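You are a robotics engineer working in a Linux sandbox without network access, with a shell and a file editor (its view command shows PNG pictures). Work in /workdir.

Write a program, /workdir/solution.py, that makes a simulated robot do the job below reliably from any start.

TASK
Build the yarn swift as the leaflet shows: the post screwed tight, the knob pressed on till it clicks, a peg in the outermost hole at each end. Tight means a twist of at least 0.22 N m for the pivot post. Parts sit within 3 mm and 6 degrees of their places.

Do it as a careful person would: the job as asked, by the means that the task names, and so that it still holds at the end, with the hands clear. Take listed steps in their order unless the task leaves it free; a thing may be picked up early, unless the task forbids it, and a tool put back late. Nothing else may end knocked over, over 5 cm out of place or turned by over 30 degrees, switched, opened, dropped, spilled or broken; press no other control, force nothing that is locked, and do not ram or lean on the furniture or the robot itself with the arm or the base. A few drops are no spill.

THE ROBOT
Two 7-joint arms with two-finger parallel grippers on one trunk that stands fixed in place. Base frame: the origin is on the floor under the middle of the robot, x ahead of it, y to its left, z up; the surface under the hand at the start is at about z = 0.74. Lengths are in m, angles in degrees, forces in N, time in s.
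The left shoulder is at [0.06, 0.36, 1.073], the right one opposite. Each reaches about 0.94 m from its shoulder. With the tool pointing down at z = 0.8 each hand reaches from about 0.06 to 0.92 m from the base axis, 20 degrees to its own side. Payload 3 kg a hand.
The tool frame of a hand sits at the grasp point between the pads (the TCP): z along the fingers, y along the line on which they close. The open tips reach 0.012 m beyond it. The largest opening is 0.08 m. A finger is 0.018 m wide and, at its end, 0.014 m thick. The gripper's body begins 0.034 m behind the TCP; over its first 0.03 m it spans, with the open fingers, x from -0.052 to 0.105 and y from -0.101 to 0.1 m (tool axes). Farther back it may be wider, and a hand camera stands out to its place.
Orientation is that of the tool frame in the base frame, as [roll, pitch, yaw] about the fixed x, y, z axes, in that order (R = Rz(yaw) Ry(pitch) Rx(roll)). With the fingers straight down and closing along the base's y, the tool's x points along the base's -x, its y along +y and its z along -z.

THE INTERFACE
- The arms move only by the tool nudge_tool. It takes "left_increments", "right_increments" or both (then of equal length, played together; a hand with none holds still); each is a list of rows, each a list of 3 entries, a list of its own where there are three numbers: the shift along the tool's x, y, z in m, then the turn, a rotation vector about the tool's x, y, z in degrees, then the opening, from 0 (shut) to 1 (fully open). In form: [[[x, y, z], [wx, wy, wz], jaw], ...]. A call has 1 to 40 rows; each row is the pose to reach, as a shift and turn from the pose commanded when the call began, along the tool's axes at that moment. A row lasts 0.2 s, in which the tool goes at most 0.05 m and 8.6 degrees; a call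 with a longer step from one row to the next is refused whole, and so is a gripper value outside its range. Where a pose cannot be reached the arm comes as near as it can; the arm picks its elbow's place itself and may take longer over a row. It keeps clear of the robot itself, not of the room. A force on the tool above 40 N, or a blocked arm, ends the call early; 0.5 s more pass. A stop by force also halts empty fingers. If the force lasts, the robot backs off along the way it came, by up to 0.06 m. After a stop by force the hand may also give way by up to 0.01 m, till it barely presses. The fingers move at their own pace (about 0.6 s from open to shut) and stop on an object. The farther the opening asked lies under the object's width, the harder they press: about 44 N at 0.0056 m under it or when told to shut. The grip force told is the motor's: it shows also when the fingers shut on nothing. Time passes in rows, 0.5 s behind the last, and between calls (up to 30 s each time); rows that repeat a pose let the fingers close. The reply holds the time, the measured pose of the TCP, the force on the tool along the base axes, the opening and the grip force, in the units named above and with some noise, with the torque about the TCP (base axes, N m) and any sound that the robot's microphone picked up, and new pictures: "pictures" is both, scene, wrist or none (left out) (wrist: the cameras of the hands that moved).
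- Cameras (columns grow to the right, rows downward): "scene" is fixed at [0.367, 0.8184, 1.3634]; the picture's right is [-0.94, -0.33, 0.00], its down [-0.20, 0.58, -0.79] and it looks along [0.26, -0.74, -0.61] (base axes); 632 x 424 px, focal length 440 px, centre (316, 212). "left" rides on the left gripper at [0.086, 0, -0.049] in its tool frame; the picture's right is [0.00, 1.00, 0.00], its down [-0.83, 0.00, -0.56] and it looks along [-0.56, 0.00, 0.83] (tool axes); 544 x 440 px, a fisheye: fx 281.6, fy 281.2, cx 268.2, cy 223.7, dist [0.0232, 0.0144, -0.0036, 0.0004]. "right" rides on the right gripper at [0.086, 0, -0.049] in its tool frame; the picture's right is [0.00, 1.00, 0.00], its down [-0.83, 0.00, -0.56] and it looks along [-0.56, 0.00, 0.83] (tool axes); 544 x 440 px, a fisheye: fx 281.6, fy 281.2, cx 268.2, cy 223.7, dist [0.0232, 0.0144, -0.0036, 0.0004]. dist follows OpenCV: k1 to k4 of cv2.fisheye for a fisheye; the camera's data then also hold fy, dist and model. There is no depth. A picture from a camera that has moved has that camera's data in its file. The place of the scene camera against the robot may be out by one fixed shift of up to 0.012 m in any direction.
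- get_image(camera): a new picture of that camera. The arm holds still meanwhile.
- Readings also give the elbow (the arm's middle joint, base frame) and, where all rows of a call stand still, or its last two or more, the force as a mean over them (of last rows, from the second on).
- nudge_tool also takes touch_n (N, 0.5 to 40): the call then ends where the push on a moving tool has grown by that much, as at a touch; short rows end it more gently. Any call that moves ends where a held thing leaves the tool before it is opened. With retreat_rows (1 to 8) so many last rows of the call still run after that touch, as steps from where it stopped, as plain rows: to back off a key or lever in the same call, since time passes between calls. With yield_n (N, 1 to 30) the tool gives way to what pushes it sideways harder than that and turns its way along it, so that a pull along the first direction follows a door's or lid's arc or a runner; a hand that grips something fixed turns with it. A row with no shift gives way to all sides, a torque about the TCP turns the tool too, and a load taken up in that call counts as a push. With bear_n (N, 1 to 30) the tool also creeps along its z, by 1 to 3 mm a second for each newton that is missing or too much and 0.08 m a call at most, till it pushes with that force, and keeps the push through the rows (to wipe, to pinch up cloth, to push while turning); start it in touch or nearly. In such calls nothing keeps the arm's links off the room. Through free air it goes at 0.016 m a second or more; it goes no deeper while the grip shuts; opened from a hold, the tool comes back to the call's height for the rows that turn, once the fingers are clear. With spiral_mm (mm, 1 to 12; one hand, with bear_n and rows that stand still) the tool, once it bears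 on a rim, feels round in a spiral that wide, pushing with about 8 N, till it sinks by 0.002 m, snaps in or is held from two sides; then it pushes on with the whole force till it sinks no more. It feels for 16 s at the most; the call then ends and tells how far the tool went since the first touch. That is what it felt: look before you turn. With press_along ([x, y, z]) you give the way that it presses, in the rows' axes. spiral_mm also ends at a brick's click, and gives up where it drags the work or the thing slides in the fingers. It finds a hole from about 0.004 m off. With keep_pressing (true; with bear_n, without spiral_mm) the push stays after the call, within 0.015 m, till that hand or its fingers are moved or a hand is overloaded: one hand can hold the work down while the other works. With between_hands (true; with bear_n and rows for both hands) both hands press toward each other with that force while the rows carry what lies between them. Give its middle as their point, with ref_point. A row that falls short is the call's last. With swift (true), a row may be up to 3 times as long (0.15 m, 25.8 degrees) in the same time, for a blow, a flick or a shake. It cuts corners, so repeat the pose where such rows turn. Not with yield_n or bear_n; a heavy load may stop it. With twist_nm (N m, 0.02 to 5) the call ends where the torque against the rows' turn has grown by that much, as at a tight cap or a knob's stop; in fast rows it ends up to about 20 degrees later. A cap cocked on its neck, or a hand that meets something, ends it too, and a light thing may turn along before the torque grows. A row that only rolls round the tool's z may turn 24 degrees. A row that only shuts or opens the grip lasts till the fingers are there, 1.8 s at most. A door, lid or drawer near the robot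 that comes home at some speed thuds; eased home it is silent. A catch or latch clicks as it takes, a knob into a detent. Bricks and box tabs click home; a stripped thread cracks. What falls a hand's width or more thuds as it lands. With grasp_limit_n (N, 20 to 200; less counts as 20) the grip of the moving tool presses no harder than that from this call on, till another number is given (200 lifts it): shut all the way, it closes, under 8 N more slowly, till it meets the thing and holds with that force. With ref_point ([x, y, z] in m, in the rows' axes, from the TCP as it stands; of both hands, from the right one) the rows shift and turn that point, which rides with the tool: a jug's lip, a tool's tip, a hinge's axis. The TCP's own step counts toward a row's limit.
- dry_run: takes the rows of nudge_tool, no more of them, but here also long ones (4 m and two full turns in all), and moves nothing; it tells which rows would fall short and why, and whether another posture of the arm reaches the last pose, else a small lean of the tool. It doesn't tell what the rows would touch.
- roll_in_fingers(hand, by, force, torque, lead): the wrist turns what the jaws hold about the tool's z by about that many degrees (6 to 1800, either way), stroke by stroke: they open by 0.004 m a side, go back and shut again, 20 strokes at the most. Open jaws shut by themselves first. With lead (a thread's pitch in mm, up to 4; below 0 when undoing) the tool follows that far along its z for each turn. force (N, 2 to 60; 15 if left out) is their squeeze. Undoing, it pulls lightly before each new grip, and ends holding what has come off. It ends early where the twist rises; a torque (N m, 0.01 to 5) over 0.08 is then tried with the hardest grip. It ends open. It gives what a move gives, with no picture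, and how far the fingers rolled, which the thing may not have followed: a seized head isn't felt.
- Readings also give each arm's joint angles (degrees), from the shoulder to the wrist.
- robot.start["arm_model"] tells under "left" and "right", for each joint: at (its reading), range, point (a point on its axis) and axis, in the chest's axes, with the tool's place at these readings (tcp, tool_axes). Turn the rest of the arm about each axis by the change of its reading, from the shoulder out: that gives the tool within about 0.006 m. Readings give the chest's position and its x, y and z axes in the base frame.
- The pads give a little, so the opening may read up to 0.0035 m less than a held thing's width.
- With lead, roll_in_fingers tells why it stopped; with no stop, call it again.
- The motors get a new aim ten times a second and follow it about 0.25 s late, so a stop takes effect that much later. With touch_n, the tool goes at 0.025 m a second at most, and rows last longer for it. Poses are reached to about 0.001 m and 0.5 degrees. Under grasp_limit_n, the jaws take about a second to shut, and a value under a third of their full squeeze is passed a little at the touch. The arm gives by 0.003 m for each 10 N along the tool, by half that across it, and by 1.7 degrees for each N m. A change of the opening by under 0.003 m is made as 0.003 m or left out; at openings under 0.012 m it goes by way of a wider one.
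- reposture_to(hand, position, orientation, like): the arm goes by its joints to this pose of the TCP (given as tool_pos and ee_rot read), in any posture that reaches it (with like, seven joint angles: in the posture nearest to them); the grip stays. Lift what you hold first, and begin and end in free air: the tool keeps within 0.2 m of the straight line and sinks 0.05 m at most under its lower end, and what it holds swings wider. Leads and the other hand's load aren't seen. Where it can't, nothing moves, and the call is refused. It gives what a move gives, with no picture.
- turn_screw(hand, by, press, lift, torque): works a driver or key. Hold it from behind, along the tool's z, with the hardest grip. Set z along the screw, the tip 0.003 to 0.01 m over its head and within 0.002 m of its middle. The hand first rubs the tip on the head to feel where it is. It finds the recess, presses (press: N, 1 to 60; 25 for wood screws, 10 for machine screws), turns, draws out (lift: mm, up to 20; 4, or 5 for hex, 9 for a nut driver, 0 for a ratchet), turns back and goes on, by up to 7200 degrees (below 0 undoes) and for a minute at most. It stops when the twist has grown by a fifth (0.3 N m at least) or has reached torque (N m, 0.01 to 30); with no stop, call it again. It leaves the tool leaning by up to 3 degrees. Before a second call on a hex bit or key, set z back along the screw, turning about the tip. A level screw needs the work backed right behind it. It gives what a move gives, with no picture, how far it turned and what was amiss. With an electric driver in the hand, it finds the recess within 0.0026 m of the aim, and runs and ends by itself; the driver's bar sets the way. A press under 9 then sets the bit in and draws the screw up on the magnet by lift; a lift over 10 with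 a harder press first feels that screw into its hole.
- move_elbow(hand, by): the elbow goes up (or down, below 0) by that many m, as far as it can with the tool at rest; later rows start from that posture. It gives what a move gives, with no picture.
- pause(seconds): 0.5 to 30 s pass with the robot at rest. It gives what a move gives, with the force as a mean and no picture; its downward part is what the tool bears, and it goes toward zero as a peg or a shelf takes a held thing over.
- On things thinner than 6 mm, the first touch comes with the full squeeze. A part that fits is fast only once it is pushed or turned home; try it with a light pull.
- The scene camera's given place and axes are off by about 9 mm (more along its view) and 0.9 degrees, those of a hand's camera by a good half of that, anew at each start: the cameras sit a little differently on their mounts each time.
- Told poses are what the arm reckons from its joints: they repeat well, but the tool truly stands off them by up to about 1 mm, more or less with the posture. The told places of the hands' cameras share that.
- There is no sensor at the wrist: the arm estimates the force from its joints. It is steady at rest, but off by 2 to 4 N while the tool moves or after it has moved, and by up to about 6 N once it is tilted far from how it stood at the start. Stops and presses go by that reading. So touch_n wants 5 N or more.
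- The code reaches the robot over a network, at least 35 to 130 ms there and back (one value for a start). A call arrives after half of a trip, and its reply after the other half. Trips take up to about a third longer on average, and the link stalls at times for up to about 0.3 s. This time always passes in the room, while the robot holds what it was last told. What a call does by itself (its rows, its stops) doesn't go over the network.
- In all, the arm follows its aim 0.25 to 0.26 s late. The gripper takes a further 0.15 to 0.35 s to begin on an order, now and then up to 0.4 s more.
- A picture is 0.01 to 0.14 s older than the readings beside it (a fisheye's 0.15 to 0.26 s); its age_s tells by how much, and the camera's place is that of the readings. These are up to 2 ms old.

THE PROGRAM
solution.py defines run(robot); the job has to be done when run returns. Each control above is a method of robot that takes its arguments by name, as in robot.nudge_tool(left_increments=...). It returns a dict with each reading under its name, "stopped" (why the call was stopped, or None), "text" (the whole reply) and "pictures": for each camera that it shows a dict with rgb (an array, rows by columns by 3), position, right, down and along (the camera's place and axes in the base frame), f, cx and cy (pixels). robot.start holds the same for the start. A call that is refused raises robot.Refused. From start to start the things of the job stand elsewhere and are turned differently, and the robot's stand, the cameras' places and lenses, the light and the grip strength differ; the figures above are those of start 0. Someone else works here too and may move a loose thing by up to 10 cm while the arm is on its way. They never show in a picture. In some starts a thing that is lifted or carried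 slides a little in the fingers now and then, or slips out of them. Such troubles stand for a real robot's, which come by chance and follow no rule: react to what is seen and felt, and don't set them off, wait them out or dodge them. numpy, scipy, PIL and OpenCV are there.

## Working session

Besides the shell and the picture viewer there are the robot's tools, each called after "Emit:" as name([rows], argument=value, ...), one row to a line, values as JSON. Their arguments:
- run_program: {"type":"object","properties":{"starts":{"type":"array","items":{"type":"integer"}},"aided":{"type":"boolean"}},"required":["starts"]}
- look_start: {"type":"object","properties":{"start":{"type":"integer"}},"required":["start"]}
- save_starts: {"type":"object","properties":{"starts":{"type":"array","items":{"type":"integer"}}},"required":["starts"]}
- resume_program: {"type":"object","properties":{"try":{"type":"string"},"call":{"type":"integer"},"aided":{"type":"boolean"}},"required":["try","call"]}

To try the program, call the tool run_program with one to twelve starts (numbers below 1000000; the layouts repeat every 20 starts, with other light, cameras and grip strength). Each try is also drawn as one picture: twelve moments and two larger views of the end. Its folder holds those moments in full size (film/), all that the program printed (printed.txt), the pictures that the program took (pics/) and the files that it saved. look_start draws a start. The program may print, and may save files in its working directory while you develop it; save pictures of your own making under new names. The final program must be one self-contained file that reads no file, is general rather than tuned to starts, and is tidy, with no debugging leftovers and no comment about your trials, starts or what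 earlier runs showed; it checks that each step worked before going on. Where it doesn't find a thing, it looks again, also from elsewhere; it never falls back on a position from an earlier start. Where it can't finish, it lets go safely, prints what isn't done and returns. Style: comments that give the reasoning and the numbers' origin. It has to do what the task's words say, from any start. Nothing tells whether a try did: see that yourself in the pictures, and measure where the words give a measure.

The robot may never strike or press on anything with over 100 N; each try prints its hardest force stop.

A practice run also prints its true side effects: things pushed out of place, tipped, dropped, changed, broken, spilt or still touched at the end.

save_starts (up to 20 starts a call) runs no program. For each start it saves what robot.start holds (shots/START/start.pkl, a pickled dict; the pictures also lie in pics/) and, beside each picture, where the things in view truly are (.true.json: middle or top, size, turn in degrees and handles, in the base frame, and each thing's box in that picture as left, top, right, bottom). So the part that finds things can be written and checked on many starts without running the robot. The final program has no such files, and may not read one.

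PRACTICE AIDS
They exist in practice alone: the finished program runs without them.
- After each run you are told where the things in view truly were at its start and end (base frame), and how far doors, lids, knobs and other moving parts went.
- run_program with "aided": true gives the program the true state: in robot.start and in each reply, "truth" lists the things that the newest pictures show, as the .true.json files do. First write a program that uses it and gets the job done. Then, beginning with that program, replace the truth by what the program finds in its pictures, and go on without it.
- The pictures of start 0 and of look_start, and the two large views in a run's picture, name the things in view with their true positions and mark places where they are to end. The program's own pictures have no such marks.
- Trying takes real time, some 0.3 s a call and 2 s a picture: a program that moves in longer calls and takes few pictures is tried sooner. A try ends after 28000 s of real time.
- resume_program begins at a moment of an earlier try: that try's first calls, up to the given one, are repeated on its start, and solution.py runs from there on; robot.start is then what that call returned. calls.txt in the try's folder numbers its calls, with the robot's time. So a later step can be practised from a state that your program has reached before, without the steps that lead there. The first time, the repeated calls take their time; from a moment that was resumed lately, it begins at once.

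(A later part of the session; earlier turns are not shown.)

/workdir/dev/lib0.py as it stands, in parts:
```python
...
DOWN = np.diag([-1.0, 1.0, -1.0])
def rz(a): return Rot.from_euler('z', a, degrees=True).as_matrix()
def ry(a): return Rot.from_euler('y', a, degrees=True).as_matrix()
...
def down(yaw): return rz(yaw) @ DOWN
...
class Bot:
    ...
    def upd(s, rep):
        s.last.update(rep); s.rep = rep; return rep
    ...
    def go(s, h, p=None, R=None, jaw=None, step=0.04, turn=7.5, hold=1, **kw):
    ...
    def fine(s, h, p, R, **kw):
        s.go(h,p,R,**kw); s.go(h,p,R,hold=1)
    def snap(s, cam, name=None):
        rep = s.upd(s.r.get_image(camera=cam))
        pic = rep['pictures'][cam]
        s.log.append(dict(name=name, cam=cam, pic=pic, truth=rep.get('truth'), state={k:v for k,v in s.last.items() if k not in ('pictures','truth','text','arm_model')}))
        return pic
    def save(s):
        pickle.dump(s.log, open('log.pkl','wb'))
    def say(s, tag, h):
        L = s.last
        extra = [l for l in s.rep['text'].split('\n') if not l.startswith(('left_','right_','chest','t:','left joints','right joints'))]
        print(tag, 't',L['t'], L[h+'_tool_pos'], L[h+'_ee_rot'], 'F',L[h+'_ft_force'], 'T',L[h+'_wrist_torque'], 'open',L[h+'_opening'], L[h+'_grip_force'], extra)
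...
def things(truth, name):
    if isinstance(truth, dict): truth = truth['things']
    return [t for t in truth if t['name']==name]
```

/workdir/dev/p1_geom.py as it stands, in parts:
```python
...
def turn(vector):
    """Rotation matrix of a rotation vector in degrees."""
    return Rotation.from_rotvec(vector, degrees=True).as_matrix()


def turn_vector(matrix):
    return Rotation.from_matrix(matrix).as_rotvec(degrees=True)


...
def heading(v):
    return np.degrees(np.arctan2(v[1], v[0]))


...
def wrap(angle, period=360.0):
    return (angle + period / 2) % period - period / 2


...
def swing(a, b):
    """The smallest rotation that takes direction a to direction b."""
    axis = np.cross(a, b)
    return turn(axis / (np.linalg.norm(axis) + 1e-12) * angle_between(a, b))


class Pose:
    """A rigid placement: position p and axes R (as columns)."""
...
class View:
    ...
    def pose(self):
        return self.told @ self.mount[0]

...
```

View /workdir/v/a.png

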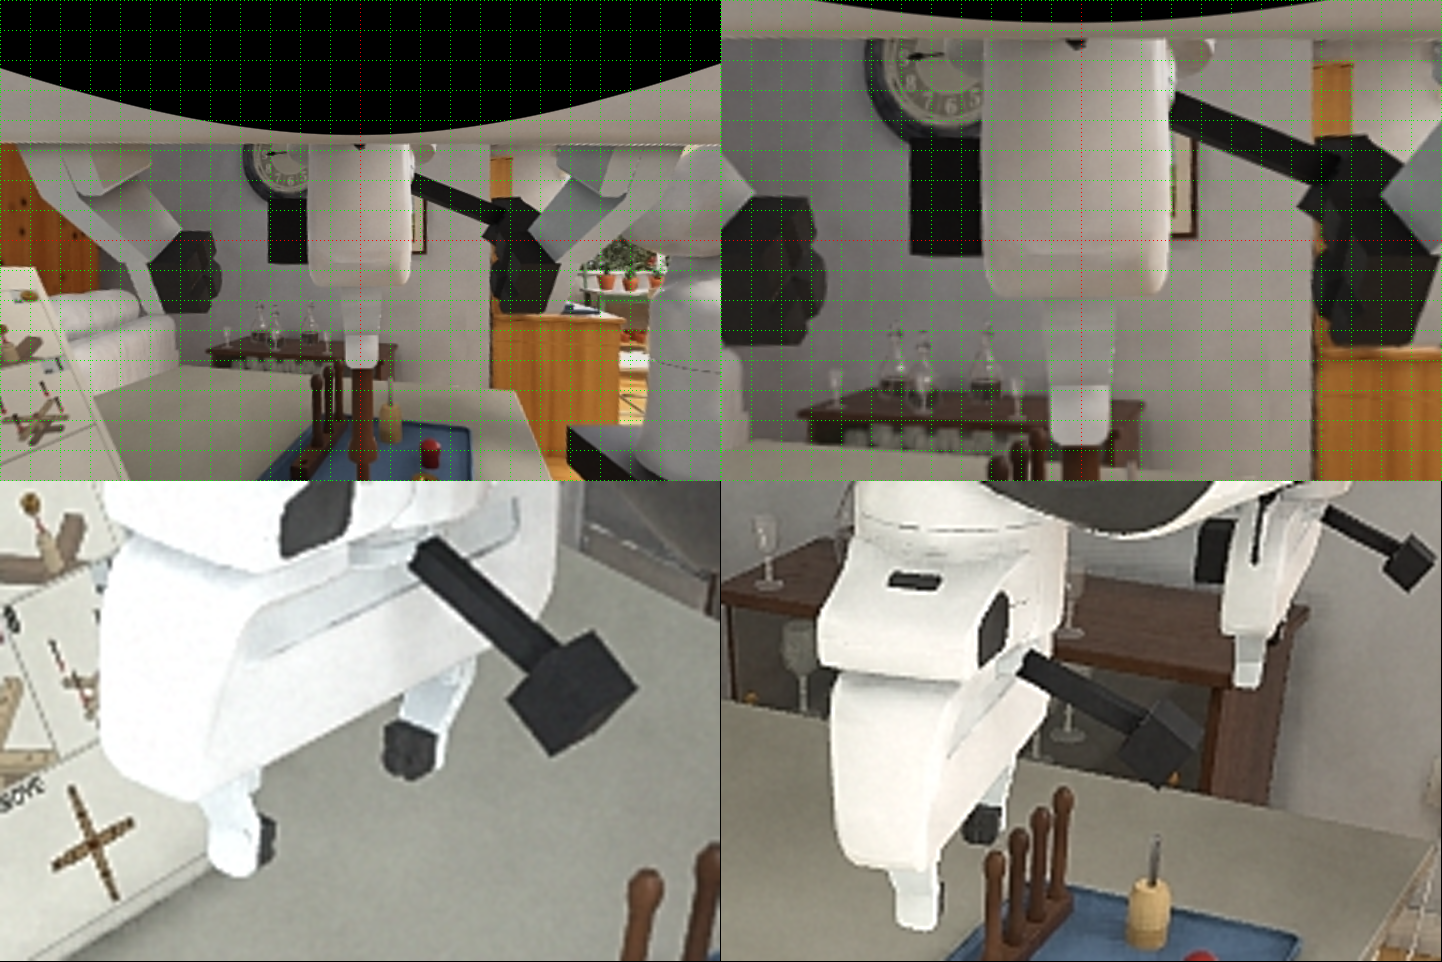

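```bash
cd /workdir; cat > dev/p5_arm.py <<'EOF'


# ----------------------------------------------------------------------------- the arms

FULL_OPENING = 0.08


def tool_axes(yaw, lean=0.0):
    """Fingers down, turned by `yaw`; a positive lean points them away from the camera's side, as in reaching ahead."""
    return turn(yaw * Z) @ turn(-lean * Y) @ DOWN


class Chain:
    """An arm's joints, to judge beforehand whether a pose is in easy reach."""

    def __init__(self, model, chest):
        self.points, self.axes = chest(model["point"]), np.array(model["axis"]) @ chest.R.T
        self.home, self.limits = np.array(model["at"]), np.array(model["range"])
        self.tool = chest @ Pose(model["tcp"], Rotation.from_matrix(np.array(model["tool_axes"]).T).as_matrix())

    def forward(self, joints):
        """The tool's pose and each joint's point and axis."""
        turns = turn(self.axes * (joints - self.home)[:, None])
        moved, points, axes = Pose(), [], []
        for point, axis, R in zip(self.points, self.axes, turns):
            points.append(moved(point))
            axes.append(moved.R @ axis)
            moved = moved @ Pose(point - R @ point, R)
        return moved @ self.tool, np.array(points), np.array(axes)

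    def solve(self, pose):
        """Joint angles for a pose with the elbow up (third joint at 0), or None."""
        joints = np.array([0.0, 20, 0, 110, 0, 50, 0])
        outward = pose.p - 0.21 * pose.R[:, 2] - self.points[0]       # the wrist is 0.21 m behind the TCP
        joints[0] = heading(outward) * np.sign(self.axes[0, 2])
        now, _, axes = self.forward(joints)
        wanted = swing(pose.R[:, 2], now.R[:, 2]) @ pose.R
        joints[6] = turn_vector(wanted @ now.R.T) @ axes[6]
        free = [0, 1, 3, 4, 5, 6]
        for _ in range(40):
            now, points, axes = self.forward(joints)
            miss = np.concatenate([pose.p - now.p, 0.3 * np.radians(turn_vector(pose.R @ now.R.T))])
            if np.linalg.norm(miss) < 1 * MM:
                middle = self.limits[6].mean()
                joints[6] = middle + wrap(joints[6] - middle)
                return joints
            jacobian = np.hstack([np.cross(axes, now.p - points), 0.3 * axes])[free].T
            step = np.degrees(np.linalg.solve(jacobian.T @ jacobian + 1e-4 * np.eye(6), jacobian.T @ miss))
            joints[free] += step / max(1, np.abs(step).max() / 20)
        return None

    def ease(self, pose):
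        """Degrees to spare at the tightest joint; negative where the pose is out of reach."""
        joints = self.solve(pose)
        if joints is None:
            return -90.0
        spare = np.minimum(joints - self.limits[:, 0], self.limits[:, 1] - joints)
        stretched = (joints[3] - 30) / 2      # the arm is at its longest with the elbow near 27 degrees
        return min(spare.min(), stretched, 75 - abs(joints[4]))
EOF
cat > dev/t3.py <<'EOF'
for f in ('p1_geom','p2_shapes','p3_fit','p5_arm','dbg'): exec(open(f'dev/{f}.py').read())
s=pickle.load(open('shots/5/start.pkl','rb'))
chest=Pose(s['chest position'],np.array(s['chest axes']).T)
ch={h:Chain(s['arm_model'][h],chest) for h in ('left','right')}
log=pickle.load(open('runs/006_start5/log.pkl','rb'))
import time;t=time.time()
for i in (0,4,7,17):
    l=log[i];h=l['cam'];st=l['state']; P=Pose(st[h+'_tool_pos'],Rotation.from_euler('xyz',st[h+'_ee_rot'],degrees=True).as_matrix())
    print(ch[h].forward(np.array(st[h+'_joint angles']))[0].p-P.p, ch[h].solve(P), ch[h].ease(P))
print(time.time()-t)
print('yaw',list(range(-150,181,30)))
for h in ch:
  for xy in ((0.48,0.03),(0.48,0.1),(0.53,-0.09),(0.6,0.12),(0.6,-0.04),(0.73,0.08),(0.73,-0.01)):
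    print(h,xy,[int(ch[h].ease(Pose([*xy,0.793],tool_axes(y,-45)))) for y in range(-150,181,30)])
print('peg reach, right, z=.92')
for lean in (0,20,35):
  print('lean',lean, 'y',np.arange(-0.2,0.35,0.1))
  for x in np.arange(0.3,0.95,0.1):
    print(round(x,2),[int(ch['right'].ease(Pose([x,y,0.92],tool_axes(heading([x-0.06,y+0.36]),lean)))) for y in np.arange(-0.2,0.35,0.1)])
EOF
python3 dev/t3.py
```

```text
[ 0.0002 -0.0005  0.0003] [ -6.7093 -12.4624   0.     164.2635  -0.0726  28.5054  -6.6438] 9.736522891005478
[ 0.0008 -0.0007  0.0005] [ -15.4071    0.5098    0.      152.2272   24.6329   36.7928 -136.1489] 21.7728209774738
[-0.0003 -0.0001 -0.0002] [ 30.589   22.7388   0.     122.2219   0.4349  35.4791  30.1381] 46.11097175765926
[ 0.0005 -0.0004  0.0007] [   1.0942   30.2861    0.      106.5712   -3.0485   39.5537 -146.8119] 38.285589762717734
0.007428407669067383
yaw [-150, -120, -90, -60, -30, 0, 30, 60, 90, 120, 150, 180]
left (0.48, 0.03) [-3, 24, 35, 30, 28, 32, 34, 10, -22, -65, -14, -40]
left (0.48, 0.1) [-13, 17, 40, 36, 34, 36, 38, 14, -17, -58, -20, -53]
left (0.53, -0.09) [10, 26, 13, -90, -90, 12, 25, 12, -17, -60, -65, -20]
left (0.6, 0.12) [-15, 15, 32, 23, 18, 20, 28, 25, -1, -37, -7, -56]
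left (0.6, -0.04) [5, 26, 11, -90, -90, -90, 18, 19, -7, -43, 2, -26]
left (0.73, 0.08) [-1, 21, -90, -90, -90, -90, -90, 15, 10, -16, 9, -32]
left (0.73, -0.01) [8, 10, -90, -90, -90, -90, -90, 8, 10, -13, 15, -15]
right (0.48, 0.03) [-77, -69, -25, 8, 32, 28, 22, 22, 29, 29, 4, -30]
right (0.48, 0.1) [-62, -73, -25, 6, 30, 21, 10, 8, 18, 29, 11, -19]
right (0.53, -0.09) [-14, -51, -11, 18, 36, 30, 27, 30, 36, 18, -12, -52]
right (0.6, 0.12) [-50, -39, -5, 18, 8, -90, -90, -90, -90, 13, 13, -12]
right (0.6, -0.04) [-3, -42, -5, 21, 24, 13, 4, 12, 24, 22, -4, -40]
right (0.73, 0.08) [9, -7, 12, -90, -90, -90, -90, -90, -90, -90, 16, -3]
right (0.73, -0.01) [13, -14, 10, 10, -90, -90, -90, -90, -90, 14, 6, -19]
peg reach, right, z=.92
lean 0 y [-0.2 -0.1  0.   0.1  0.2  0.3]
0.3 [0, 10, 24, 40, 41, 29]
0.4 [14, 23, 36, 46, 36, 22]
0.5 [30, 39, 46, 38, 28, 9]
0.6 [46, 42, 36, 28, 14, -90]
0.7 [35, 31, 24, 11, -90, -90]
0.8 [19, 12, -90, -90, -90, -90]
0.9 [-90, -90, -90, -90, -90, -90]
lean 20 y [-0.2 -0.1  0.   0.1  0.2  0.3]
0.3 [-13, -2, 11, 27, 45, 38]
0.4 [1, 10, 23, 37, 44, 33]
0.5 [18, 26, 37, 46, 37, 25]
0.6 [35, 43, 45, 37, 28, 12]
0.7 [43, 40, 34, 26, 12, -90]
0.8 [31, 27, 20, 2, -90, -90]
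0.9 [11, -90, -90, -90, -90, -90]
lean 35 y [-0.2 -0.1  0.   0.1  0.2  0.3]
0.3 [-20, -8, 5, 17, 23, 32]
0.4 [-4, 4, 15, 20, 27, 36]
0.5 [11, 16, 20, 26, 33, 31]
0.6 [20, 23, 27, 33, 33, 21]
0.7 [28, 31, 35, 32, 21, -90]
0.8 [36, 32, 26, 17, -90, -90]
0.9 [20, 15, -90, -90, -90, -90]
```

```bash
cd /workdir; cat > dev/e5.py <<'EOF'
def run(robot):
    b = Bot(robot); h='right'
    def show(h,*names):
        b.snap(h); 
        print('   ',[(t['centre'],t['yaw'],t['tilt']) for n in names for t in things(b.rep['truth'],n)])
    S=np.array([0.563,-0.073,0.795])
    b.go(h, b.pose(h)[0]+[0,0,0.08], jaw=0.7)
    R=rz(115)@ry(45)@DOWN
    b.go(h, S-R[:,2]*0.1, R); b.fine(h, S-R[:,2]*0.002, R, step=0.02); b.say('at',h); show(h,'pivot post','studded foot bar'); b.snap('scene')
    b.go(h, jaw=0, hold=5); b.say('grip',h); show(h,'pivot post','studded foot bar')
    dn=R.T@[0,0,-1]
    b.upd(robot.nudge_tool(right_increments=[[(dn*0.001*k).tolist(),[0,0,0],0] for k in (1,2,3,4,4,4)])); b.say('press',h)
    ref=[0,0,0.002]
    row=lambda a:[[0,0,0],(dn*a).tolist(),0]
    for k in range(24):
        b.upd(robot.nudge_tool(right_increments=[row(.75),row(1.5),row(1.5),row(1.5)], ref_point=ref)); b.say('turn',h); show(h,'pivot post','studded foot bar')
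    b.save()
EOF
cat dev/lib0.py dev/e5.py > solution.py
```

```text
(no output)
```

Emit:
resume_program(try="007_start5", call=32, aided=true)

```text
start 5: the program ran to its end; ended at 212 s after 57 calls; force stops 0; side effects: ys post is still touched; picture: runs/009_start5/film.png
truly, at the start (base frame, m): studded foot bar middle [0.568, -0.068, 0.758], turned -110.0 degrees; cross foot middle [0.527, 0.163, 0.751], turned -20.0 degrees; bearing collar middle [0.429, -0.306, 0.751], turned -105.0 degrees; notched arm middle [0.709, 0.375, 0.762], turned -17.0 degrees; notched arm middle [0.689, 0.31, 0.762], turned -17.0 degrees; yarn peg middle [0.576, -0.338, 0.803], turned -105.0 degrees; yarn peg middle [0.564, -0.382, 0.803], turned -105.0 degrees; yarn peg middle [0.552, -0.425, 0.803], turned -105.0 degrees; yarn peg middle [0.541, -0.469, 0.803], turned -105.0 degrees; pivot post middle [0.46, -0.439, 0.792], turned -105.0 degrees; axle knob middle [0.413, -0.364, 0.76], turned -105.0 degrees; blue peg tray middle [0.481, -0.383, 0.751], turned -105.0 degrees; blue arm tray middle [0.687, 0.306, 0.746], turned -107.0 degrees; yarn swift leaflet middle [0.903, -0.118, 0.873], turned -105.0 degrees
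truly, at the end (base frame, m): studded foot bar middle [0.564, -0.074, 0.758], turned -148.0 degrees; cross foot middle [0.564, -0.074, 0.752], turned -57.0 degrees; bearing collar middle [0.429, -0.306, 0.751], turned -105.0 degrees; notched arm middle [0.709, 0.375, 0.762], turned -17.0 degrees; notched arm middle [0.689, 0.31, 0.762], turned -17.0 degrees; yarn peg middle [0.576, -0.338, 0.803], turned -105.0 degrees; yarn peg middle [0.564, -0.382, 0.803], turned -105.0 degrees; yarn peg middle [0.552, -0.425, 0.803], turned -105.0 degrees; yarn peg middle [0.541, -0.469, 0.803], turned -105.0 degrees; pivot post middle [0.564, -0.074, 0.81], turned -152.0 degrees; axle knob middle [0.413, -0.364, 0.76], turned -105.0 degrees; blue arm tray middle [0.687, 0.306, 0.746], turned -107.0 degrees; blue peg tray middle [0.481, -0.383, 0.751], turned -105.0 degrees; yarn swift leaflet middle [0.903, -0.118, 0.873], turned -105.0 degrees
0.26] open 0.0331 34.1 []
    [([0.564, -0.072, 0.81], -147.0, 0), ([0.564, -0.072, 0.759], -144.0, 0)]
turn t 194.2 [0.5636, -0.0703, 0.7961] [-179.5, -44.7, -84.0] F [0.1, 1.3, 5.6] T [-0.01, -0.23, 0.43] open 0.0331 34.0 []
    [([0.564, -0.073, 0.81], -149.0, 0), ([0.564, -0.073, 0.759], -145.0, 0)]
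turn t 195.8 [0.5636, -0.07, 0.7961] [-179.7, -44.6, -85.2] F [0.0, 1.3, 6.0] T [-0.04, -0.15, 0.26] open 0.0331 34.0 []
    [([0.564, -0.073, 0.81], -149.0, 0), ([0.564, -0.073, 0.759], -146.0, 0)]
turn t 197.4 [0.5638, -0.07, 0.7961] [-179.9, -44.6, -86.6] F [0.5, 1.9, 7.6] T [-0.25, 0.19, 0.21] open 0.0329 33.6 []
    [([0.565, -0.073, 0.81], -150.0, 0), ([0.565, -0.073, 0.759], -146.0, 0)]
turn t 199.0 [0.564, -0.07, 0.796] [-179.7, -44.7, -88.3] F [0.2, 2.2, 6.1] T [-0.19, 0.0, 0.33] open 0.0329 33.3 []
    [([0.565, -0.073, 0.81], -150.0, 0), ([0.565, -0.073, 0.759], -146.0, 0)]
turn t 200.6 [0.5642, -0.0703, 0.7957] [-179.9, -44.7, -89.9] F [-0.2, 2.7, 7.6] T [-0.42, 0.26, 0.39] open 0.0329 33.2 []
    [([0.565, -0.073, 0.81], -151.0, 0), ([0.565, -0.073, 0.759], -147.0, 0)]
turn t 202.1 [0.5641, -0.07, 0.7957] [-179.7, -44.8, -91.1] F [0.7, 2.2, 7.7] T [-0.33, 0.49, 0.17] open 0.0329 32.7 []
    [([0.565, -0.073, 0.81], -151.0, 0), ([0.565, -0.073, 0.758], -147.0, 0)]
turn t 203.7 [0.564, -0.0704, 0.7956] [180.0, -44.9, -92.5] F [0.0, 1.6, 7.4] T [-0.21, -0.21, 0.25] open 0.0329 33.5 []
    [([0.565, -0.074, 0.81], -151.0, 0), ([0.565, -0.074, 0.759], -147.0, 0)]
turn t 205.3 [0.5641, -0.0702, 0.7955] [-180.0, -45.0, -93.9] F [-0.5, 2.6, 8.0] T [-0.35, -0.11, 0.23] open 0.0329 33.0 []
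    [([0.565, -0.074, 0.81], -151.0, 0), ([0.565, -0.074, 0.758], -147.0, 0)]
turn t 206.9 [0.5642, -0.0701, 0.7954] [-180.0, -44.8, -95.6] F [-1.2, 2.1, 7.8] T [-0.27, -0.22, 0.33] open 0.0329 32.9 []
    [([0.564, -0.074, 0.81], -152.0, 0), ([0.564, -0.074, 0.759], -147.0, 0)]
turn t 208.5 [0.5643, -0.0702, 0.7953] [180.0, -44.7, -97.0] F [-0.3, 3.4, 7.1] T [-0.33, 0.03, 0.12] open 0.0329 32.9 []
    [([0.564, -0.074, 0.81], -152.0, 0), ([0.564, -0.074, 0.758], -147.0, 0)]
turn t 210.1 [0.5644, -0.07, 0.7952] [-179.9, -44.8, -98.9] F [-0.4, 2.2, 7.7] T [-0.33, -0.06, 0.28] open 0.0329 33.0 []
    [([0.564, -0.074, 0.81], -152.0, 0), ([0.564, -0.074, 0.758], -147.0, 0)]
turn t 211.7 [0.5643, -0.0704, 0.7951] [-179.8, -44.8, -100.2] F [0.1, 2.6, 7.7] T [-0.38, 0.06, 0.16] open 0.0329 33.1 []
    [([0.564, -0.074, 0.81], -152.0, 0), ([0.564, -0.074, 0.758], -148.0, 0)]
```

```bash
cd /workdir; cut -c1-200 runs/009_start5/printed.txt | head -36
```

```text
at t 169.2 [0.5627, -0.0717, 0.7966] [-179.7, -44.7, -65.1] F [3.0, -0.4, -1.1] T [-0.28, 0.35, -0.11] open 0.0559 0.1 []
    [([0.563, -0.073, 0.81], -136.0, 0), ([0.563, -0.073, 0.758], -144.0, 0)]
grip t 171.8 [0.5624, -0.0717, 0.7964] [-179.8, -44.7, -65.0] F [2.7, -0.4, -1.0] T [-0.18, 0.26, -0.09] open 0.0331 33.9 []
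    [([0.563, -0.073, 0.81], -136.0, 0), ([0.563, -0.073, 0.759], -144.0, 0)]
press t 173.8 [0.5624, -0.0717, 0.7964] [-179.8, -44.8, -65.0] F [1.4, -3.1, 9.6] T [-0.34, 0.63, -0.27] open 0.0331 33.5 []
turn t 175.2 [0.5625, -0.0716, 0.7964] [-179.8, -44.8, -66.1] F [-0.2, -3.4, 10.7] T [-0.46, 0.75, -0.31] open 0.0331 33.7 []
    [([0.563, -0.073, 0.81], -137.0, 0), ([0.563, -0.073, 0.759], -144.0, 0)]
turn t 176.8 [0.5625, -0.0716, 0.7964] [-179.8, -44.9, -67.8] F [-0.7, -2.5, 9.7] T [-0.56, 0.23, -0.08] open 0.0331 33.8 []
    [([0.563, -0.073, 0.81], -139.0, 0), ([0.563, -0.073, 0.759], -144.0, 0)]
turn t 178.4 [0.5626, -0.0716, 0.7963] [-179.8, -45.0, -69.2] F [-1.6, -2.9, 10.9] T [-0.76, 0.65, -0.21] open 0.0331 34.1 []
    [([0.563, -0.073, 0.81], -140.0, 0), ([0.563, -0.073, 0.759], -144.0, 0)]
turn t 180.0 [0.5626, -0.0715, 0.7963] [-179.7, -45.0, -70.7] F [-2.7, -3.8, 11.2] T [-0.45, 0.38, 0.2] open 0.0331 34.0 []
    [([0.564, -0.073, 0.81], -141.0, 0), ([0.564, -0.073, 0.759], -144.0, 0)]
turn t 181.6 [0.5626, -0.0714, 0.7963] [-179.7, -45.0, -72.0] F [-2.1, -3.7, 11.1] T [-0.4, 0.21, 0.14] open 0.0331 34.2 []
    [([0.564, -0.073, 0.81], -142.0, 0), ([0.564, -0.073, 0.759], -144.0, 0)]
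turn t 183.1 [0.5626, -0.0712, 0.7962] [-179.7, -45.1, -73.3] F [-1.2, -1.6, 9.9] T [-0.58, 0.5, -0.21] open 0.0331 33.3 []
    [([0.564, -0.073, 0.81], -143.0, 0), ([0.564, -0.073, 0.759], -144.0, 0)]
turn t 184.7 [0.5627, -0.0712, 0.7961] [-179.7, -44.9, -74.6] F [-2.7, -1.4, 10.9] T [-0.42, 0.11, 0.28] open 0.0331 34.1 []
    [([0.564, -0.073, 0.81], -144.0, 0), ([0.564, -0.073, 0.758], -144.0, 0)]
turn t 186.3 [0.5625, -0.0708, 0.7962] [-179.6, -45.0, -76.5] F [-2.1, -0.6, 10.5] T [-0.49, 0.5, -0.23] open 0.0331 33.8 []
    [([0.564, -0.073, 0.81], -144.0, 0), ([0.564, -0.073, 0.759], -144.0, 0)]
turn t 187.9 [0.5626, -0.0707, 0.7962] [-179.9, -45.0, -77.8] F [-4.0, -1.0, 9.8] T [-0.14, -0.39, 0.26] open 0.0331 33.6 []
    [([0.564, -0.073, 0.81], -144.0, 0), ([0.564, -0.073, 0.759], -144.0, 0)]
turn t 189.5 [0.5626, -0.0705, 0.7961] [-179.7, -44.9, -79.2] F [-2.1, -0.5, 11.4] T [-0.35, 0.52, -0.12] open 0.0331 34.0 []
    [([0.564, -0.073, 0.81], -145.0, 0), ([0.564, -0.073, 0.758], -144.0, 0)]
turn t 191.1 [0.5627, -0.0702, 0.7961] [-179.6, -44.8, -81.0] F [-2.7, -0.2, 8.3] T [0.04, -0.23, 0.28] open 0.0331 33.9 []
    [([0.564, -0.072, 0.81], -146.0, 0), ([0.564, -0.072, 0.759], -144.0, 0)]
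turn t 192.7 [0.5631, -0.07, 0.7961] [-179.7, -44.7, -82.1] F [-1.9, 1.7, 5.9] T [-0.07, -0.42, 0.26] open 0.0331 34.1 []
    [([0.564, -0.072, 0.81], -147.0, 0), ([0.564, -0.072, 0.759], -144.0, 0)]
turn t 194.2 [0.5636, -0.0703, 0.7961] [-179.5, -44.7, -84.0] F [0.1, 1.3, 5.6] T [-0.01, -0.23, 0.43] open 0.0331 34.0 []
    [([0.564, -0.073, 0.81], -149.0, 0), ([0.564, -0.073, 0.759], -145.0, 0)]
turn t 195.8 [0.5636, -0.07, 0.7961] [-179.7, -44.6, -85.2] F [0.0, 1.3, 6.0] T [-0.04, -0.15, 0.26] open 0.0331 34.0 []
    [([0.564, -0.073, 0.81], -149.0, 0), ([0.564, -0.073, 0.759], -146.0, 0)]
turn t 197.4 [0.5638, -0.07, 0.7961] [-179.9, -44.6, -86.6] F [0.5, 1.9, 7.6] T [-0.25, 0.19, 0.21] open 0.0329 33.6 []
    [([0.565, -0.073, 0.81], -150.0, 0), ([0.565, -0.073, 0.759], -146.0, 0)]
turn t 199.0 [0.564, -0.07, 0.796] [-179.7, -44.7, -88.3] F [0.2, 2.2, 6.1] T [-0.19, 0.0, 0.33] open 0.0329 33.3 []
```

```bash
cd /workdir
tail -1 runs/009_start5/calls.txt; cat > dev/e6.py <<'EOF'
def run(robot):
    b = Bot(robot); h='right'
    K={}
    def show(h,*names):
        b.snap(h); 
        print('   ',[(t['centre'],t['yaw'],t['tilt']) for n in names for t in things(b.rep['truth'],n)])
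    up = lambda z: np.array([0,0,z])
    b.go(h,jaw=0.7,hold=4); p,R=b.pose(h); b.go(h,p-R[:,2]*0.1,R); b.go(h,[0.5,-0.2,0.95],down(0))
    S=np.array([0.564,-0.074,0]); sy=-148
    R=down(0); g=np.array([0.429,-0.306,0])
    b.go(h,g+up(0.85),R,jaw=0.65); b.fine(h,g+up(0.758),R); b.go(h,jaw=0,hold=4); b.say('grip',h)
    b.go(h,g+up(0.89),R); b.go(h,S+up(0.89),R); b.fine(h,S+up(0.875),R); show(h,'bearing collar','pivot post')
    b.go(h,S+up(0.8265),R,touch_n=6); b.say('down',h); b.go(h,jaw=0.6,hold=3); b.go(h,S+up(0.92),R); show(h,'bearing collar','pivot post')
    b.go(h,[0.45,-0.33,0.95],R)
    h='left'
    for c,y,y2 in (([0.709,0.375,0],-17,32),([0.689,0.31,0],-17,-58)):
        R=down(y); g=np.array(c)+rz(y)[:,0]*0.033
        b.go(h,g+up(0.87),R,jaw=0.6); b.fine(h,g+up(0.765),R); b.go(h,jaw=0,hold=4); b.say('grip',h)
        b.go(h,g+up(0.89),R); R=down(y2); g=S+rz(y2)[:,0]*0.033
        b.go(h,g+up(0.89),R); b.fine(h,g+up(0.875),R); show(h,'notched arm','pivot post')
        b.go(h,g+up(0.836),R,touch_n=6); b.say('down',h); b.go(h,jaw=0.6,hold=3); b.go(h,g+up(0.92),R); show(h,'notched arm','pivot post')
    b.go(h,[0.5,0.3,0.95],down(0))
    h='right'; R=down(0); g=np.array([0.413,-0.364,0])
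    b.go(h,g+up(0.85),R,jaw=0.6); b.fine(h,g+up(0.768),R); b.go(h,jaw=0,hold=4); b.say('grip',h)
    b.go(h,g+up(0.9),R); b.go(h,S+up(0.9),R); b.fine(h,S+up(0.885),R); show(h,'axle knob','pivot post')
    for z in np.arange(0.878,0.853,-0.002):
        b.upd(robot.nudge_tool(right_increments=[[[0,0,0.002],[0,0,0],0]]*2)); b.say('knob',h)
        if b.last['right_ft_force'][2]>28: break
    b.go(h,jaw=0.6,hold=3); b.go(h,S+up(0.93),R); show(h,'axle knob','pivot post','notched arm')
    b.save()
EOF
cat dev/lib0.py dev/e6.py > solution.py
```

```text
89 211.8 s get_image
```

Emit:
resume_program(try="009_start5", call=89, aided=true)

```text
start 5: the program ran to its end; ended at 314 s after 69 calls; force stops 0; side effects: none; picture: runs/010_start5/film.png
truly, at the start (base frame, m): studded foot bar middle [0.568, -0.068, 0.758], turned -110.0 degrees; cross foot middle [0.527, 0.163, 0.751], turned -20.0 degrees; bearing collar middle [0.429, -0.306, 0.751], turned -105.0 degrees; notched arm middle [0.709, 0.375, 0.762], turned -17.0 degrees; notched arm middle [0.689, 0.31, 0.762], turned -17.0 degrees; yarn peg middle [0.576, -0.338, 0.803], turned -105.0 degrees; yarn peg middle [0.564, -0.382, 0.803], turned -105.0 degrees; yarn peg middle [0.552, -0.425, 0.803], turned -105.0 degrees; yarn peg middle [0.541, -0.469, 0.803], turned -105.0 degrees; pivot post middle [0.46, -0.439, 0.792], turned -105.0 degrees; axle knob middle [0.413, -0.364, 0.76], turned -105.0 degrees; blue peg tray middle [0.481, -0.383, 0.751], turned -105.0 degrees; blue arm tray middle [0.687, 0.306, 0.746], turned -107.0 degrees; yarn swift leaflet middle [0.903, -0.118, 0.873], turned -105.0 degrees
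truly, at the end (base frame, m): studded foot bar middle [0.564, -0.074, 0.758], turned -148.0 degrees; cross foot middle [0.564, -0.074, 0.752], turned -57.0 degrees; notched arm middle [0.564, -0.074, 0.834], turned 32.0 degrees; notched arm middle [0.564, -0.074, 0.834], turned -58.0 degrees; yarn peg middle [0.576, -0.338, 0.803], turned -105.0 degrees; yarn peg middle [0.564, -0.382, 0.803], turned -105.0 degrees; yarn peg middle [0.552, -0.425, 0.803], turned -105.0 degrees; yarn peg middle [0.541, -0.469, 0.803], turned -105.0 degrees; pivot post middle [0.564, -0.074, 0.81], turned -152.0 degrees; axle knob middle [0.564, -0.074, 0.86], turned -105.0 degrees; blue arm tray middle [0.687, 0.306, 0.746], turned -107.0 degrees; yarn swift leaflet middle [0.903, -0.118, 0.873], turned -105.0 degrees; blue peg tray middle [0.481, -0.383, 0.751], turned -105.0 degrees
, -0.074, 0.834], 32.0, 0), ([0.689, 0.31, 0.762], -17.0, 180), ([0.564, -0.074, 0.81], -152.0, 0)]
grip t 268.6 [0.7203, 0.3006, 0.7647] [179.7, -0.3, 162.7] F [-4.6, -1.3, 6.0] T [-0.07, -0.25, -0.01] open 0.0299 34.4 []
    [([0.564, -0.074, 0.834], 32.0, 0), ([0.564, -0.074, 0.872], -58.0, 179), ([0.564, -0.074, 0.81], -152.0, 0)]
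down t 278.0 [0.5819, -0.102, 0.8367] [-179.8, -0.1, 121.9] F [-2.4, -0.5, 2.4] T [-0.09, -0.51, 0.18] open 0.0299 34.0 []
    [([0.564, -0.074, 0.834], 32.0, 0), ([0.564, -0.074, 0.834], -58.0, 180), ([0.564, -0.074, 0.81], -152.0, 0)]
grip t 290.4 [0.4137, -0.3638, 0.7678] [179.9, -0.2, -180.0] F [1.2, 0.4, 1.7] T [-0.21, 0.09, 0.0] open 0.026 33.7 []
    [([0.564, -0.075, 0.877], -105.0, 0), ([0.564, -0.074, 0.81], -152.0, 0)]
knob t 298.0 [0.5639, -0.0745, 0.8826] [179.7, -0.3, 179.8] F [1.1, -0.2, 1.0] T [-0.17, 0.18, -0.04] open 0.026 34.0 []
knob t 299.1 [0.5641, -0.0742, 0.8812] [179.7, -0.3, 179.8] F [0.9, -0.5, 1.0] T [-0.24, 0.06, -0.01] open 0.026 33.8 []
knob t 300.1 [0.5642, -0.0745, 0.879] [179.7, -0.3, 179.8] F [0.8, -0.4, 1.0] T [-0.28, 0.12, -0.09] open 0.026 33.8 []
knob t 301.1 [0.564, -0.0741, 0.877] [179.7, -0.3, 179.8] F [0.5, 0.1, 0.7] T [-0.13, 0.15, -0.11] open 0.026 33.8 []
knob t 302.2 [0.5641, -0.0744, 0.8748] [179.7, -0.3, 179.8] F [0.9, 0.0, 0.5] T [-0.12, 0.12, -0.11] open 0.026 34.3 []
knob t 303.2 [0.5641, -0.0745, 0.8729] [179.7, -0.3, 179.8] F [1.1, 0.2, 0.9] T [-0.27, 0.06, -0.06] open 0.026 33.8 []
knob t 304.2 [0.5642, -0.0742, 0.8708] [179.7, -0.3, 179.8] F [1.4, 0.0, 0.2] T [-0.28, 0.11, -0.1] open 0.026 33.7 []
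knob t 305.3 [0.5642, -0.0744, 0.8691] [179.7, -0.3, 179.8] F [1.3, -0.1, 0.7] T [-0.14, 0.18, 0.01] open 0.026 34.1 []
knob t 306.3 [0.5643, -0.0744, 0.8677] [179.7, -0.3, 179.8] F [1.6, -0.2, 3.0] T [-0.14, 0.18, 0.06] open 0.026 34.4 []
knob t 307.4 [0.5646, -0.0742, 0.8676] [179.7, -0.2, 179.8] F [0.5, -0.9, 6.9] T [-0.14, 0.21, 0.07] open 0.026 33.5 []
knob t 308.4 [0.5644, -0.0738, 0.8666] [179.8, -0.2, -179.7] F [-1.2, -1.6, 9.5] T [-0.21, 0.24, 0.03] open 0.026 33.7 ['heard: snap']
knob t 309.4 [0.5644, -0.0738, 0.8666] [179.8, -0.1, -179.7] F [-2.5, -2.5, 13.6] T [-0.24, 0.25, 0.03] open 0.026 34.3 []
knob t 310.5 [0.5644, -0.0738, 0.8666] [179.8, 0.0, -179.7] F [-4.1, -3.3, 17.7] T [-0.25, 0.25, 0.03] open 0.026 33.7 []
    [([0.564, -0.074, 0.86], -105.0, 0), ([0.564, -0.074, 0.81], -152.0, 0), ([0.564, -0.074, 0.834], 32.0, 0), ([0.564, -0.074, 0.834], -58.0, 180)]
```

```bash
cd /workdir; cut -c1-220 runs/010_start5/printed.txt | head -24
```

```text
grip t 226.3 [0.4289, -0.3059, 0.7581] [-179.7, -0.1, 180.0] F [1.0, -0.5, 1.6] T [-0.18, 0.14, 0.03] open 0.0306 34.1 []
    [([0.564, -0.075, 0.868], -105.0, 1), ([0.564, -0.074, 0.81], -152.0, 0)]
down t 235.4 [0.5646, -0.074, 0.8258] [-179.9, 0.4, 180.0] F [2.3, 0.6, 1.5] T [-0.21, 0.36, 0.1] open 0.0306 33.9 []
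    [([0.564, -0.074, 0.819], -105.0, 0), ([0.564, -0.074, 0.81], -152.0, 0)]
grip t 247.8 [0.741, 0.3656, 0.7652] [179.8, 0.0, 163.2] F [-1.9, -1.1, 3.8] T [-0.14, 0.03, -0.01] open 0.0299 34.1 []
    [([0.563, -0.075, 0.872], 32.0, 0), ([0.689, 0.31, 0.762], -17.0, 180), ([0.564, -0.074, 0.81], -152.0, 0)]
STOP stopped in row 1 (left hand): the force on the tool changed by as much as was asked; the commanded pose now lies on the row's line, as far along as the tool got
down t 257.9 [0.5925, -0.0566, 0.865] [179.7, 0.2, -147.8] F [-0.5, -0.1, -0.9] T [-0.07, -0.22, -0.11] open 0.0299 34.0 ["stopped in row 1 (left hand): the force on the tool changed by as much as was asked; the commande
    [([0.564, -0.074, 0.834], 32.0, 0), ([0.689, 0.31, 0.762], -17.0, 180), ([0.564, -0.074, 0.81], -152.0, 0)]
grip t 268.6 [0.7203, 0.3006, 0.7647] [179.7, -0.3, 162.7] F [-4.6, -1.3, 6.0] T [-0.07, -0.25, -0.01] open 0.0299 34.4 []
    [([0.564, -0.074, 0.834], 32.0, 0), ([0.564, -0.074, 0.872], -58.0, 179), ([0.564, -0.074, 0.81], -152.0, 0)]
down t 278.0 [0.5819, -0.102, 0.8367] [-179.8, -0.1, 121.9] F [-2.4, -0.5, 2.4] T [-0.09, -0.51, 0.18] open 0.0299 34.0 []
    [([0.564, -0.074, 0.834], 32.0, 0), ([0.564, -0.074, 0.834], -58.0, 180), ([0.564, -0.074, 0.81], -152.0, 0)]
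grip t 290.4 [0.4137, -0.3638, 0.7678] [179.9, -0.2, -180.0] F [1.2, 0.4, 1.7] T [-0.21, 0.09, 0.0] open 0.026 33.7 []
    [([0.564, -0.075, 0.877], -105.0, 0), ([0.564, -0.074, 0.81], -152.0, 0)]
knob t 298.0 [0.5639, -0.0745, 0.8826] [179.7, -0.3, 179.8] F [1.1, -0.2, 1.0] T [-0.17, 0.18, -0.04] open 0.026 34.0 []
knob t 299.1 [0.5641, -0.0742, 0.8812] [179.7, -0.3, 179.8] F [0.9, -0.5, 1.0] T [-0.24, 0.06, -0.01] open 0.026 33.8 []
knob t 300.1 [0.5642, -0.0745, 0.879] [179.7, -0.3, 179.8] F [0.8, -0.4, 1.0] T [-0.28, 0.12, -0.09] open 0.026 33.8 []
knob t 301.1 [0.564, -0.0741, 0.877] [179.7, -0.3, 179.8] F [0.5, 0.1, 0.7] T [-0.13, 0.15, -0.11] open 0.026 33.8 []
knob t 302.2 [0.5641, -0.0744, 0.8748] [179.7, -0.3, 179.8] F [0.9, 0.0, 0.5] T [-0.12, 0.12, -0.11] open 0.026 34.3 []
knob t 303.2 [0.5641, -0.0745, 0.8729] [179.7, -0.3, 179.8] F [1.1, 0.2, 0.9] T [-0.27, 0.06, -0.06] open 0.026 33.8 []
knob t 304.2 [0.5642, -0.0742, 0.8708] [179.7, -0.3, 179.8] F [1.4, 0.0, 0.2] T [-0.28, 0.11, -0.1] open 0.026 33.7 []
knob t 305.3 [0.5642, -0.0744, 0.8691] [179.7, -0.3, 179.8] F [1.3, -0.1, 0.7] T [-0.14, 0.18, 0.01] open 0.026 34.1 []
knob t 306.3 [0.5643, -0.0744, 0.8677] [179.7, -0.3, 179.8] F [1.6, -0.2, 3.0] T [-0.14, 0.18, 0.06] open 0.026 34.4 []
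```

```bash
cd /workdir
tail -1 runs/010_start5/calls.txt; cat > dev/e7.py <<'EOF'
def run(robot):
    b = Bot(robot); h='right'
    def show(h,*names):
        b.snap(h); 
        print('   ',[(t['centre'],t['yaw'],t['tilt']) for n in names for t in things(b.rep['truth'],n) if t['centre'][2]>0.81])
    up = lambda z: np.array([0,0,z])
    S=np.array([0.564,-0.074,0])
    for g,a in zip(([0.576,-0.338,0],[0.564,-0.382,0],[0.552,-0.425,0],[0.541,-0.469,0]),(122,32,212,-58)):
        g=np.array(g); R=down(-15)
        b.go(h,b.pose(h)[0]*[1,1,0]+up(0.98),None)
        b.go(h,g+up(0.98),R,jaw=0.4); b.fine(h,g+up(0.83),R); b.go(h,jaw=0,hold=4); b.say('grip',h)
        b.go(h,g+up(0.85),R,step=0.004); b.go(h,g+up(1.04),R)
        t=S+rz(a)[:,0]*0.165; R=down(15)
        b.go(h,t+up(1.04),R); b.fine(h,t+up(0.931),R); show(h,'yarn peg','notched arm')
        for k in range(7):
            b.upd(robot.nudge_tool(right_increments=[[[0,0,0.0035],[0,0,0],0]]*2)); b.say('peg',h)
        show(h,'yarn peg','notched arm')
        b.go(h,jaw=0.4,hold=3); b.go(h,t+up(0.98),R); show(h,'yarn peg','notched arm')
    b.save()
EOF
cat dev/lib0.py dev/e7.py > solution.py
```

```text
158 314.1 s get_image
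```

Emit:
resume_program(try="010_start5", call=158, aided=true)

```text
start 5: the program ran to its end; ended at 428 s after 88 calls; force stops 0; side effects: none; picture: runs/011_start5/film.png
truly, at the start (base frame, m): studded foot bar middle [0.568, -0.068, 0.758], turned -110.0 degrees; cross foot middle [0.527, 0.163, 0.751], turned -20.0 degrees; bearing collar middle [0.429, -0.306, 0.751], turned -105.0 degrees; notched arm middle [0.709, 0.375, 0.762], turned -17.0 degrees; notched arm middle [0.689, 0.31, 0.762], turned -17.0 degrees; yarn peg middle [0.576, -0.338, 0.803], turned -105.0 degrees; yarn peg middle [0.564, -0.382, 0.803], turned -105.0 degrees; yarn peg middle [0.552, -0.425, 0.803], turned -105.0 degrees; yarn peg middle [0.541, -0.469, 0.803], turned -105.0 degrees; pivot post middle [0.46, -0.439, 0.792], turned -105.0 degrees; axle knob middle [0.413, -0.364, 0.76], turned -105.0 degrees; blue peg tray middle [0.481, -0.383, 0.751], turned -105.0 degrees; blue arm tray middle [0.687, 0.306, 0.746], turned -107.0 degrees; yarn swift leaflet middle [0.903, -0.118, 0.873], turned -105.0 degrees
truly, at the end (base frame, m): studded foot bar middle [0.564, -0.074, 0.758], turned -148.0 degrees; cross foot middle [0.564, -0.074, 0.752], turned -57.0 degrees; notched arm middle [0.564, -0.074, 0.834], turned 31.0 degrees; notched arm middle [0.564, -0.074, 0.834], turned -59.0 degrees; yarn peg middle [0.479, 0.065, 0.883], turned -74.0 degrees; yarn peg middle [0.703, 0.011, 0.883], turned -76.0 degrees; yarn peg middle [0.649, -0.213, 0.883], turned -74.0 degrees; pivot post middle [0.564, -0.074, 0.81], turned -152.0 degrees; axle knob middle [0.564, -0.075, 0.86], turned -104.0 degrees; blue arm tray middle [0.687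, 0.306, 0.746], turned -107.0 degrees; yarn swift leaflet middle [0.903, -0.118, 0.873], turned -105.0 degrees; blue peg tray middle [0.481, -0.381, 0.751], turned -106.0 degrees
 0.0131 33.5 []
peg t 392.8 [0.4249, -0.1608, 0.9206] [-179.9, 0.3, -164.7] F [1.9, 1.0, 0.8] T [-0.26, 0.04, 0.08] open 0.0131 33.9 []
peg t 393.8 [0.4251, -0.1607, 0.9176] [180.0, -0.1, -164.7] F [1.5, 1.3, 0.5] T [-0.29, 0.0, -0.06] open 0.0131 34.2 []
peg t 394.9 [0.4252, -0.1606, 0.9136] [180.0, -0.1, -164.7] F [1.7, 1.0, 0.3] T [-0.44, 0.16, -0.07] open 0.0131 34.2 []
peg t 395.9 [0.425, -0.1605, 0.9105] [180.0, -0.2, -164.7] F [1.8, 1.2, 0.3] T [-0.38, 0.14, -0.07] open 0.0131 33.4 []
peg t 396.9 [0.4251, -0.1605, 0.9072] [180.0, -0.2, -164.7] F [1.3, 0.7, 0.7] T [-0.41, -0.01, -0.1] open 0.0131 34.3 []
    [([0.475, 0.063, 0.882], -74.0, 1), ([0.701, 0.012, 0.885], -76.0, 1), ([0.425, -0.161, 0.881], -72.0, 0), ([0.563, -0.074, 0.834], 32.0, 1), ([0.564, -0.074, 0.834], -57.0, 179)]
    [([0.476, 0.063, 0.883], -74.0, 0), ([0.702, 0.012, 0.883], -76.0, 0), ([0.425, -0.16, 0.883], -72.0, 0), ([0.564, -0.074, 0.834], 32.0, 0), ([0.564, -0.074, 0.834], -57.0, 180)]
grip t 408.9 [0.5415, -0.4694, 0.8297] [-179.9, 0.1, 164.8] F [1.5, -0.8, 1.6] T [0.02, 0.11, 0.0] open 0.0131 33.8 []
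    [([0.476, 0.063, 0.883], -74.0, 0), ([0.702, 0.012, 0.883], -76.0, 0), ([0.65, -0.215, 0.905], -75.0, 0), ([0.564, -0.074, 0.834], 32.0, 0), ([0.564, -0.074, 0.834], -57.0, 180)]
peg t 418.7 [0.6514, -0.2139, 0.9279] [-179.8, 0.3, -165.1] F [0.2, -1.8, 3.3] T [-0.27, 0.03, 0.08] open 0.0131 33.7 []
peg t 419.8 [0.6515, -0.2136, 0.9243] [-179.8, 0.3, -165.1] F [0.2, -2.4, 3.5] T [-0.09, 0.01, -0.03] open 0.0131 33.4 []
peg t 420.8 [0.6515, -0.2137, 0.921] [-179.8, 0.3, -165.1] F [0.3, -2.5, 3.7] T [-0.09, 0.03, 0.02] open 0.0131 33.9 []
peg t 421.8 [0.6515, -0.2135, 0.9181] [-179.8, 0.3, -165.1] F [0.7, -2.0, 3.4] T [-0.03, 0.21, -0.01] open 0.0131 33.8 []
peg t 422.9 [0.6515, -0.2141, 0.9142] [-180.0, 0.3, -165.1] F [0.3, -0.9, 3.3] T [-0.03, 0.14, 0.13] open 0.0131 34.1 []
peg t 423.9 [0.6514, -0.2134, 0.9118] [-180.0, 0.3, -165.1] F [-0.3, -0.8, 4.9] T [0.05, 0.1, 0.06] open 0.0131 34.2 []
peg t 425.0 [0.6512, -0.2137, 0.9073] [179.9, 0.2, -165.1] F [-0.7, 0.3, 4.0] T [0.08, 0.25, 0.14] open 0.0131 34.3 []
    [([0.481, 0.062, 0.894], -75.0, 4), ([0.703, 0.011, 0.883], -76.0, 0), ([0.649, -0.214, 0.881], -75.0, 1), ([0.564, -0.074, 0.834], 32.0, 0), ([0.564, -0.074, 0.835], -59.0, 176)]
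    [([0.479, 0.065, 0.883], -74.0, 0), ([0.703, 0.011, 0.883], -76.0, 0), ([0.649, -0.213, 0.883], -74.0, 0), ([0.564, -0.074, 0.834], 31.0, 0), ([0.564, -0.074, 0.834], -59.0, 180)]
```

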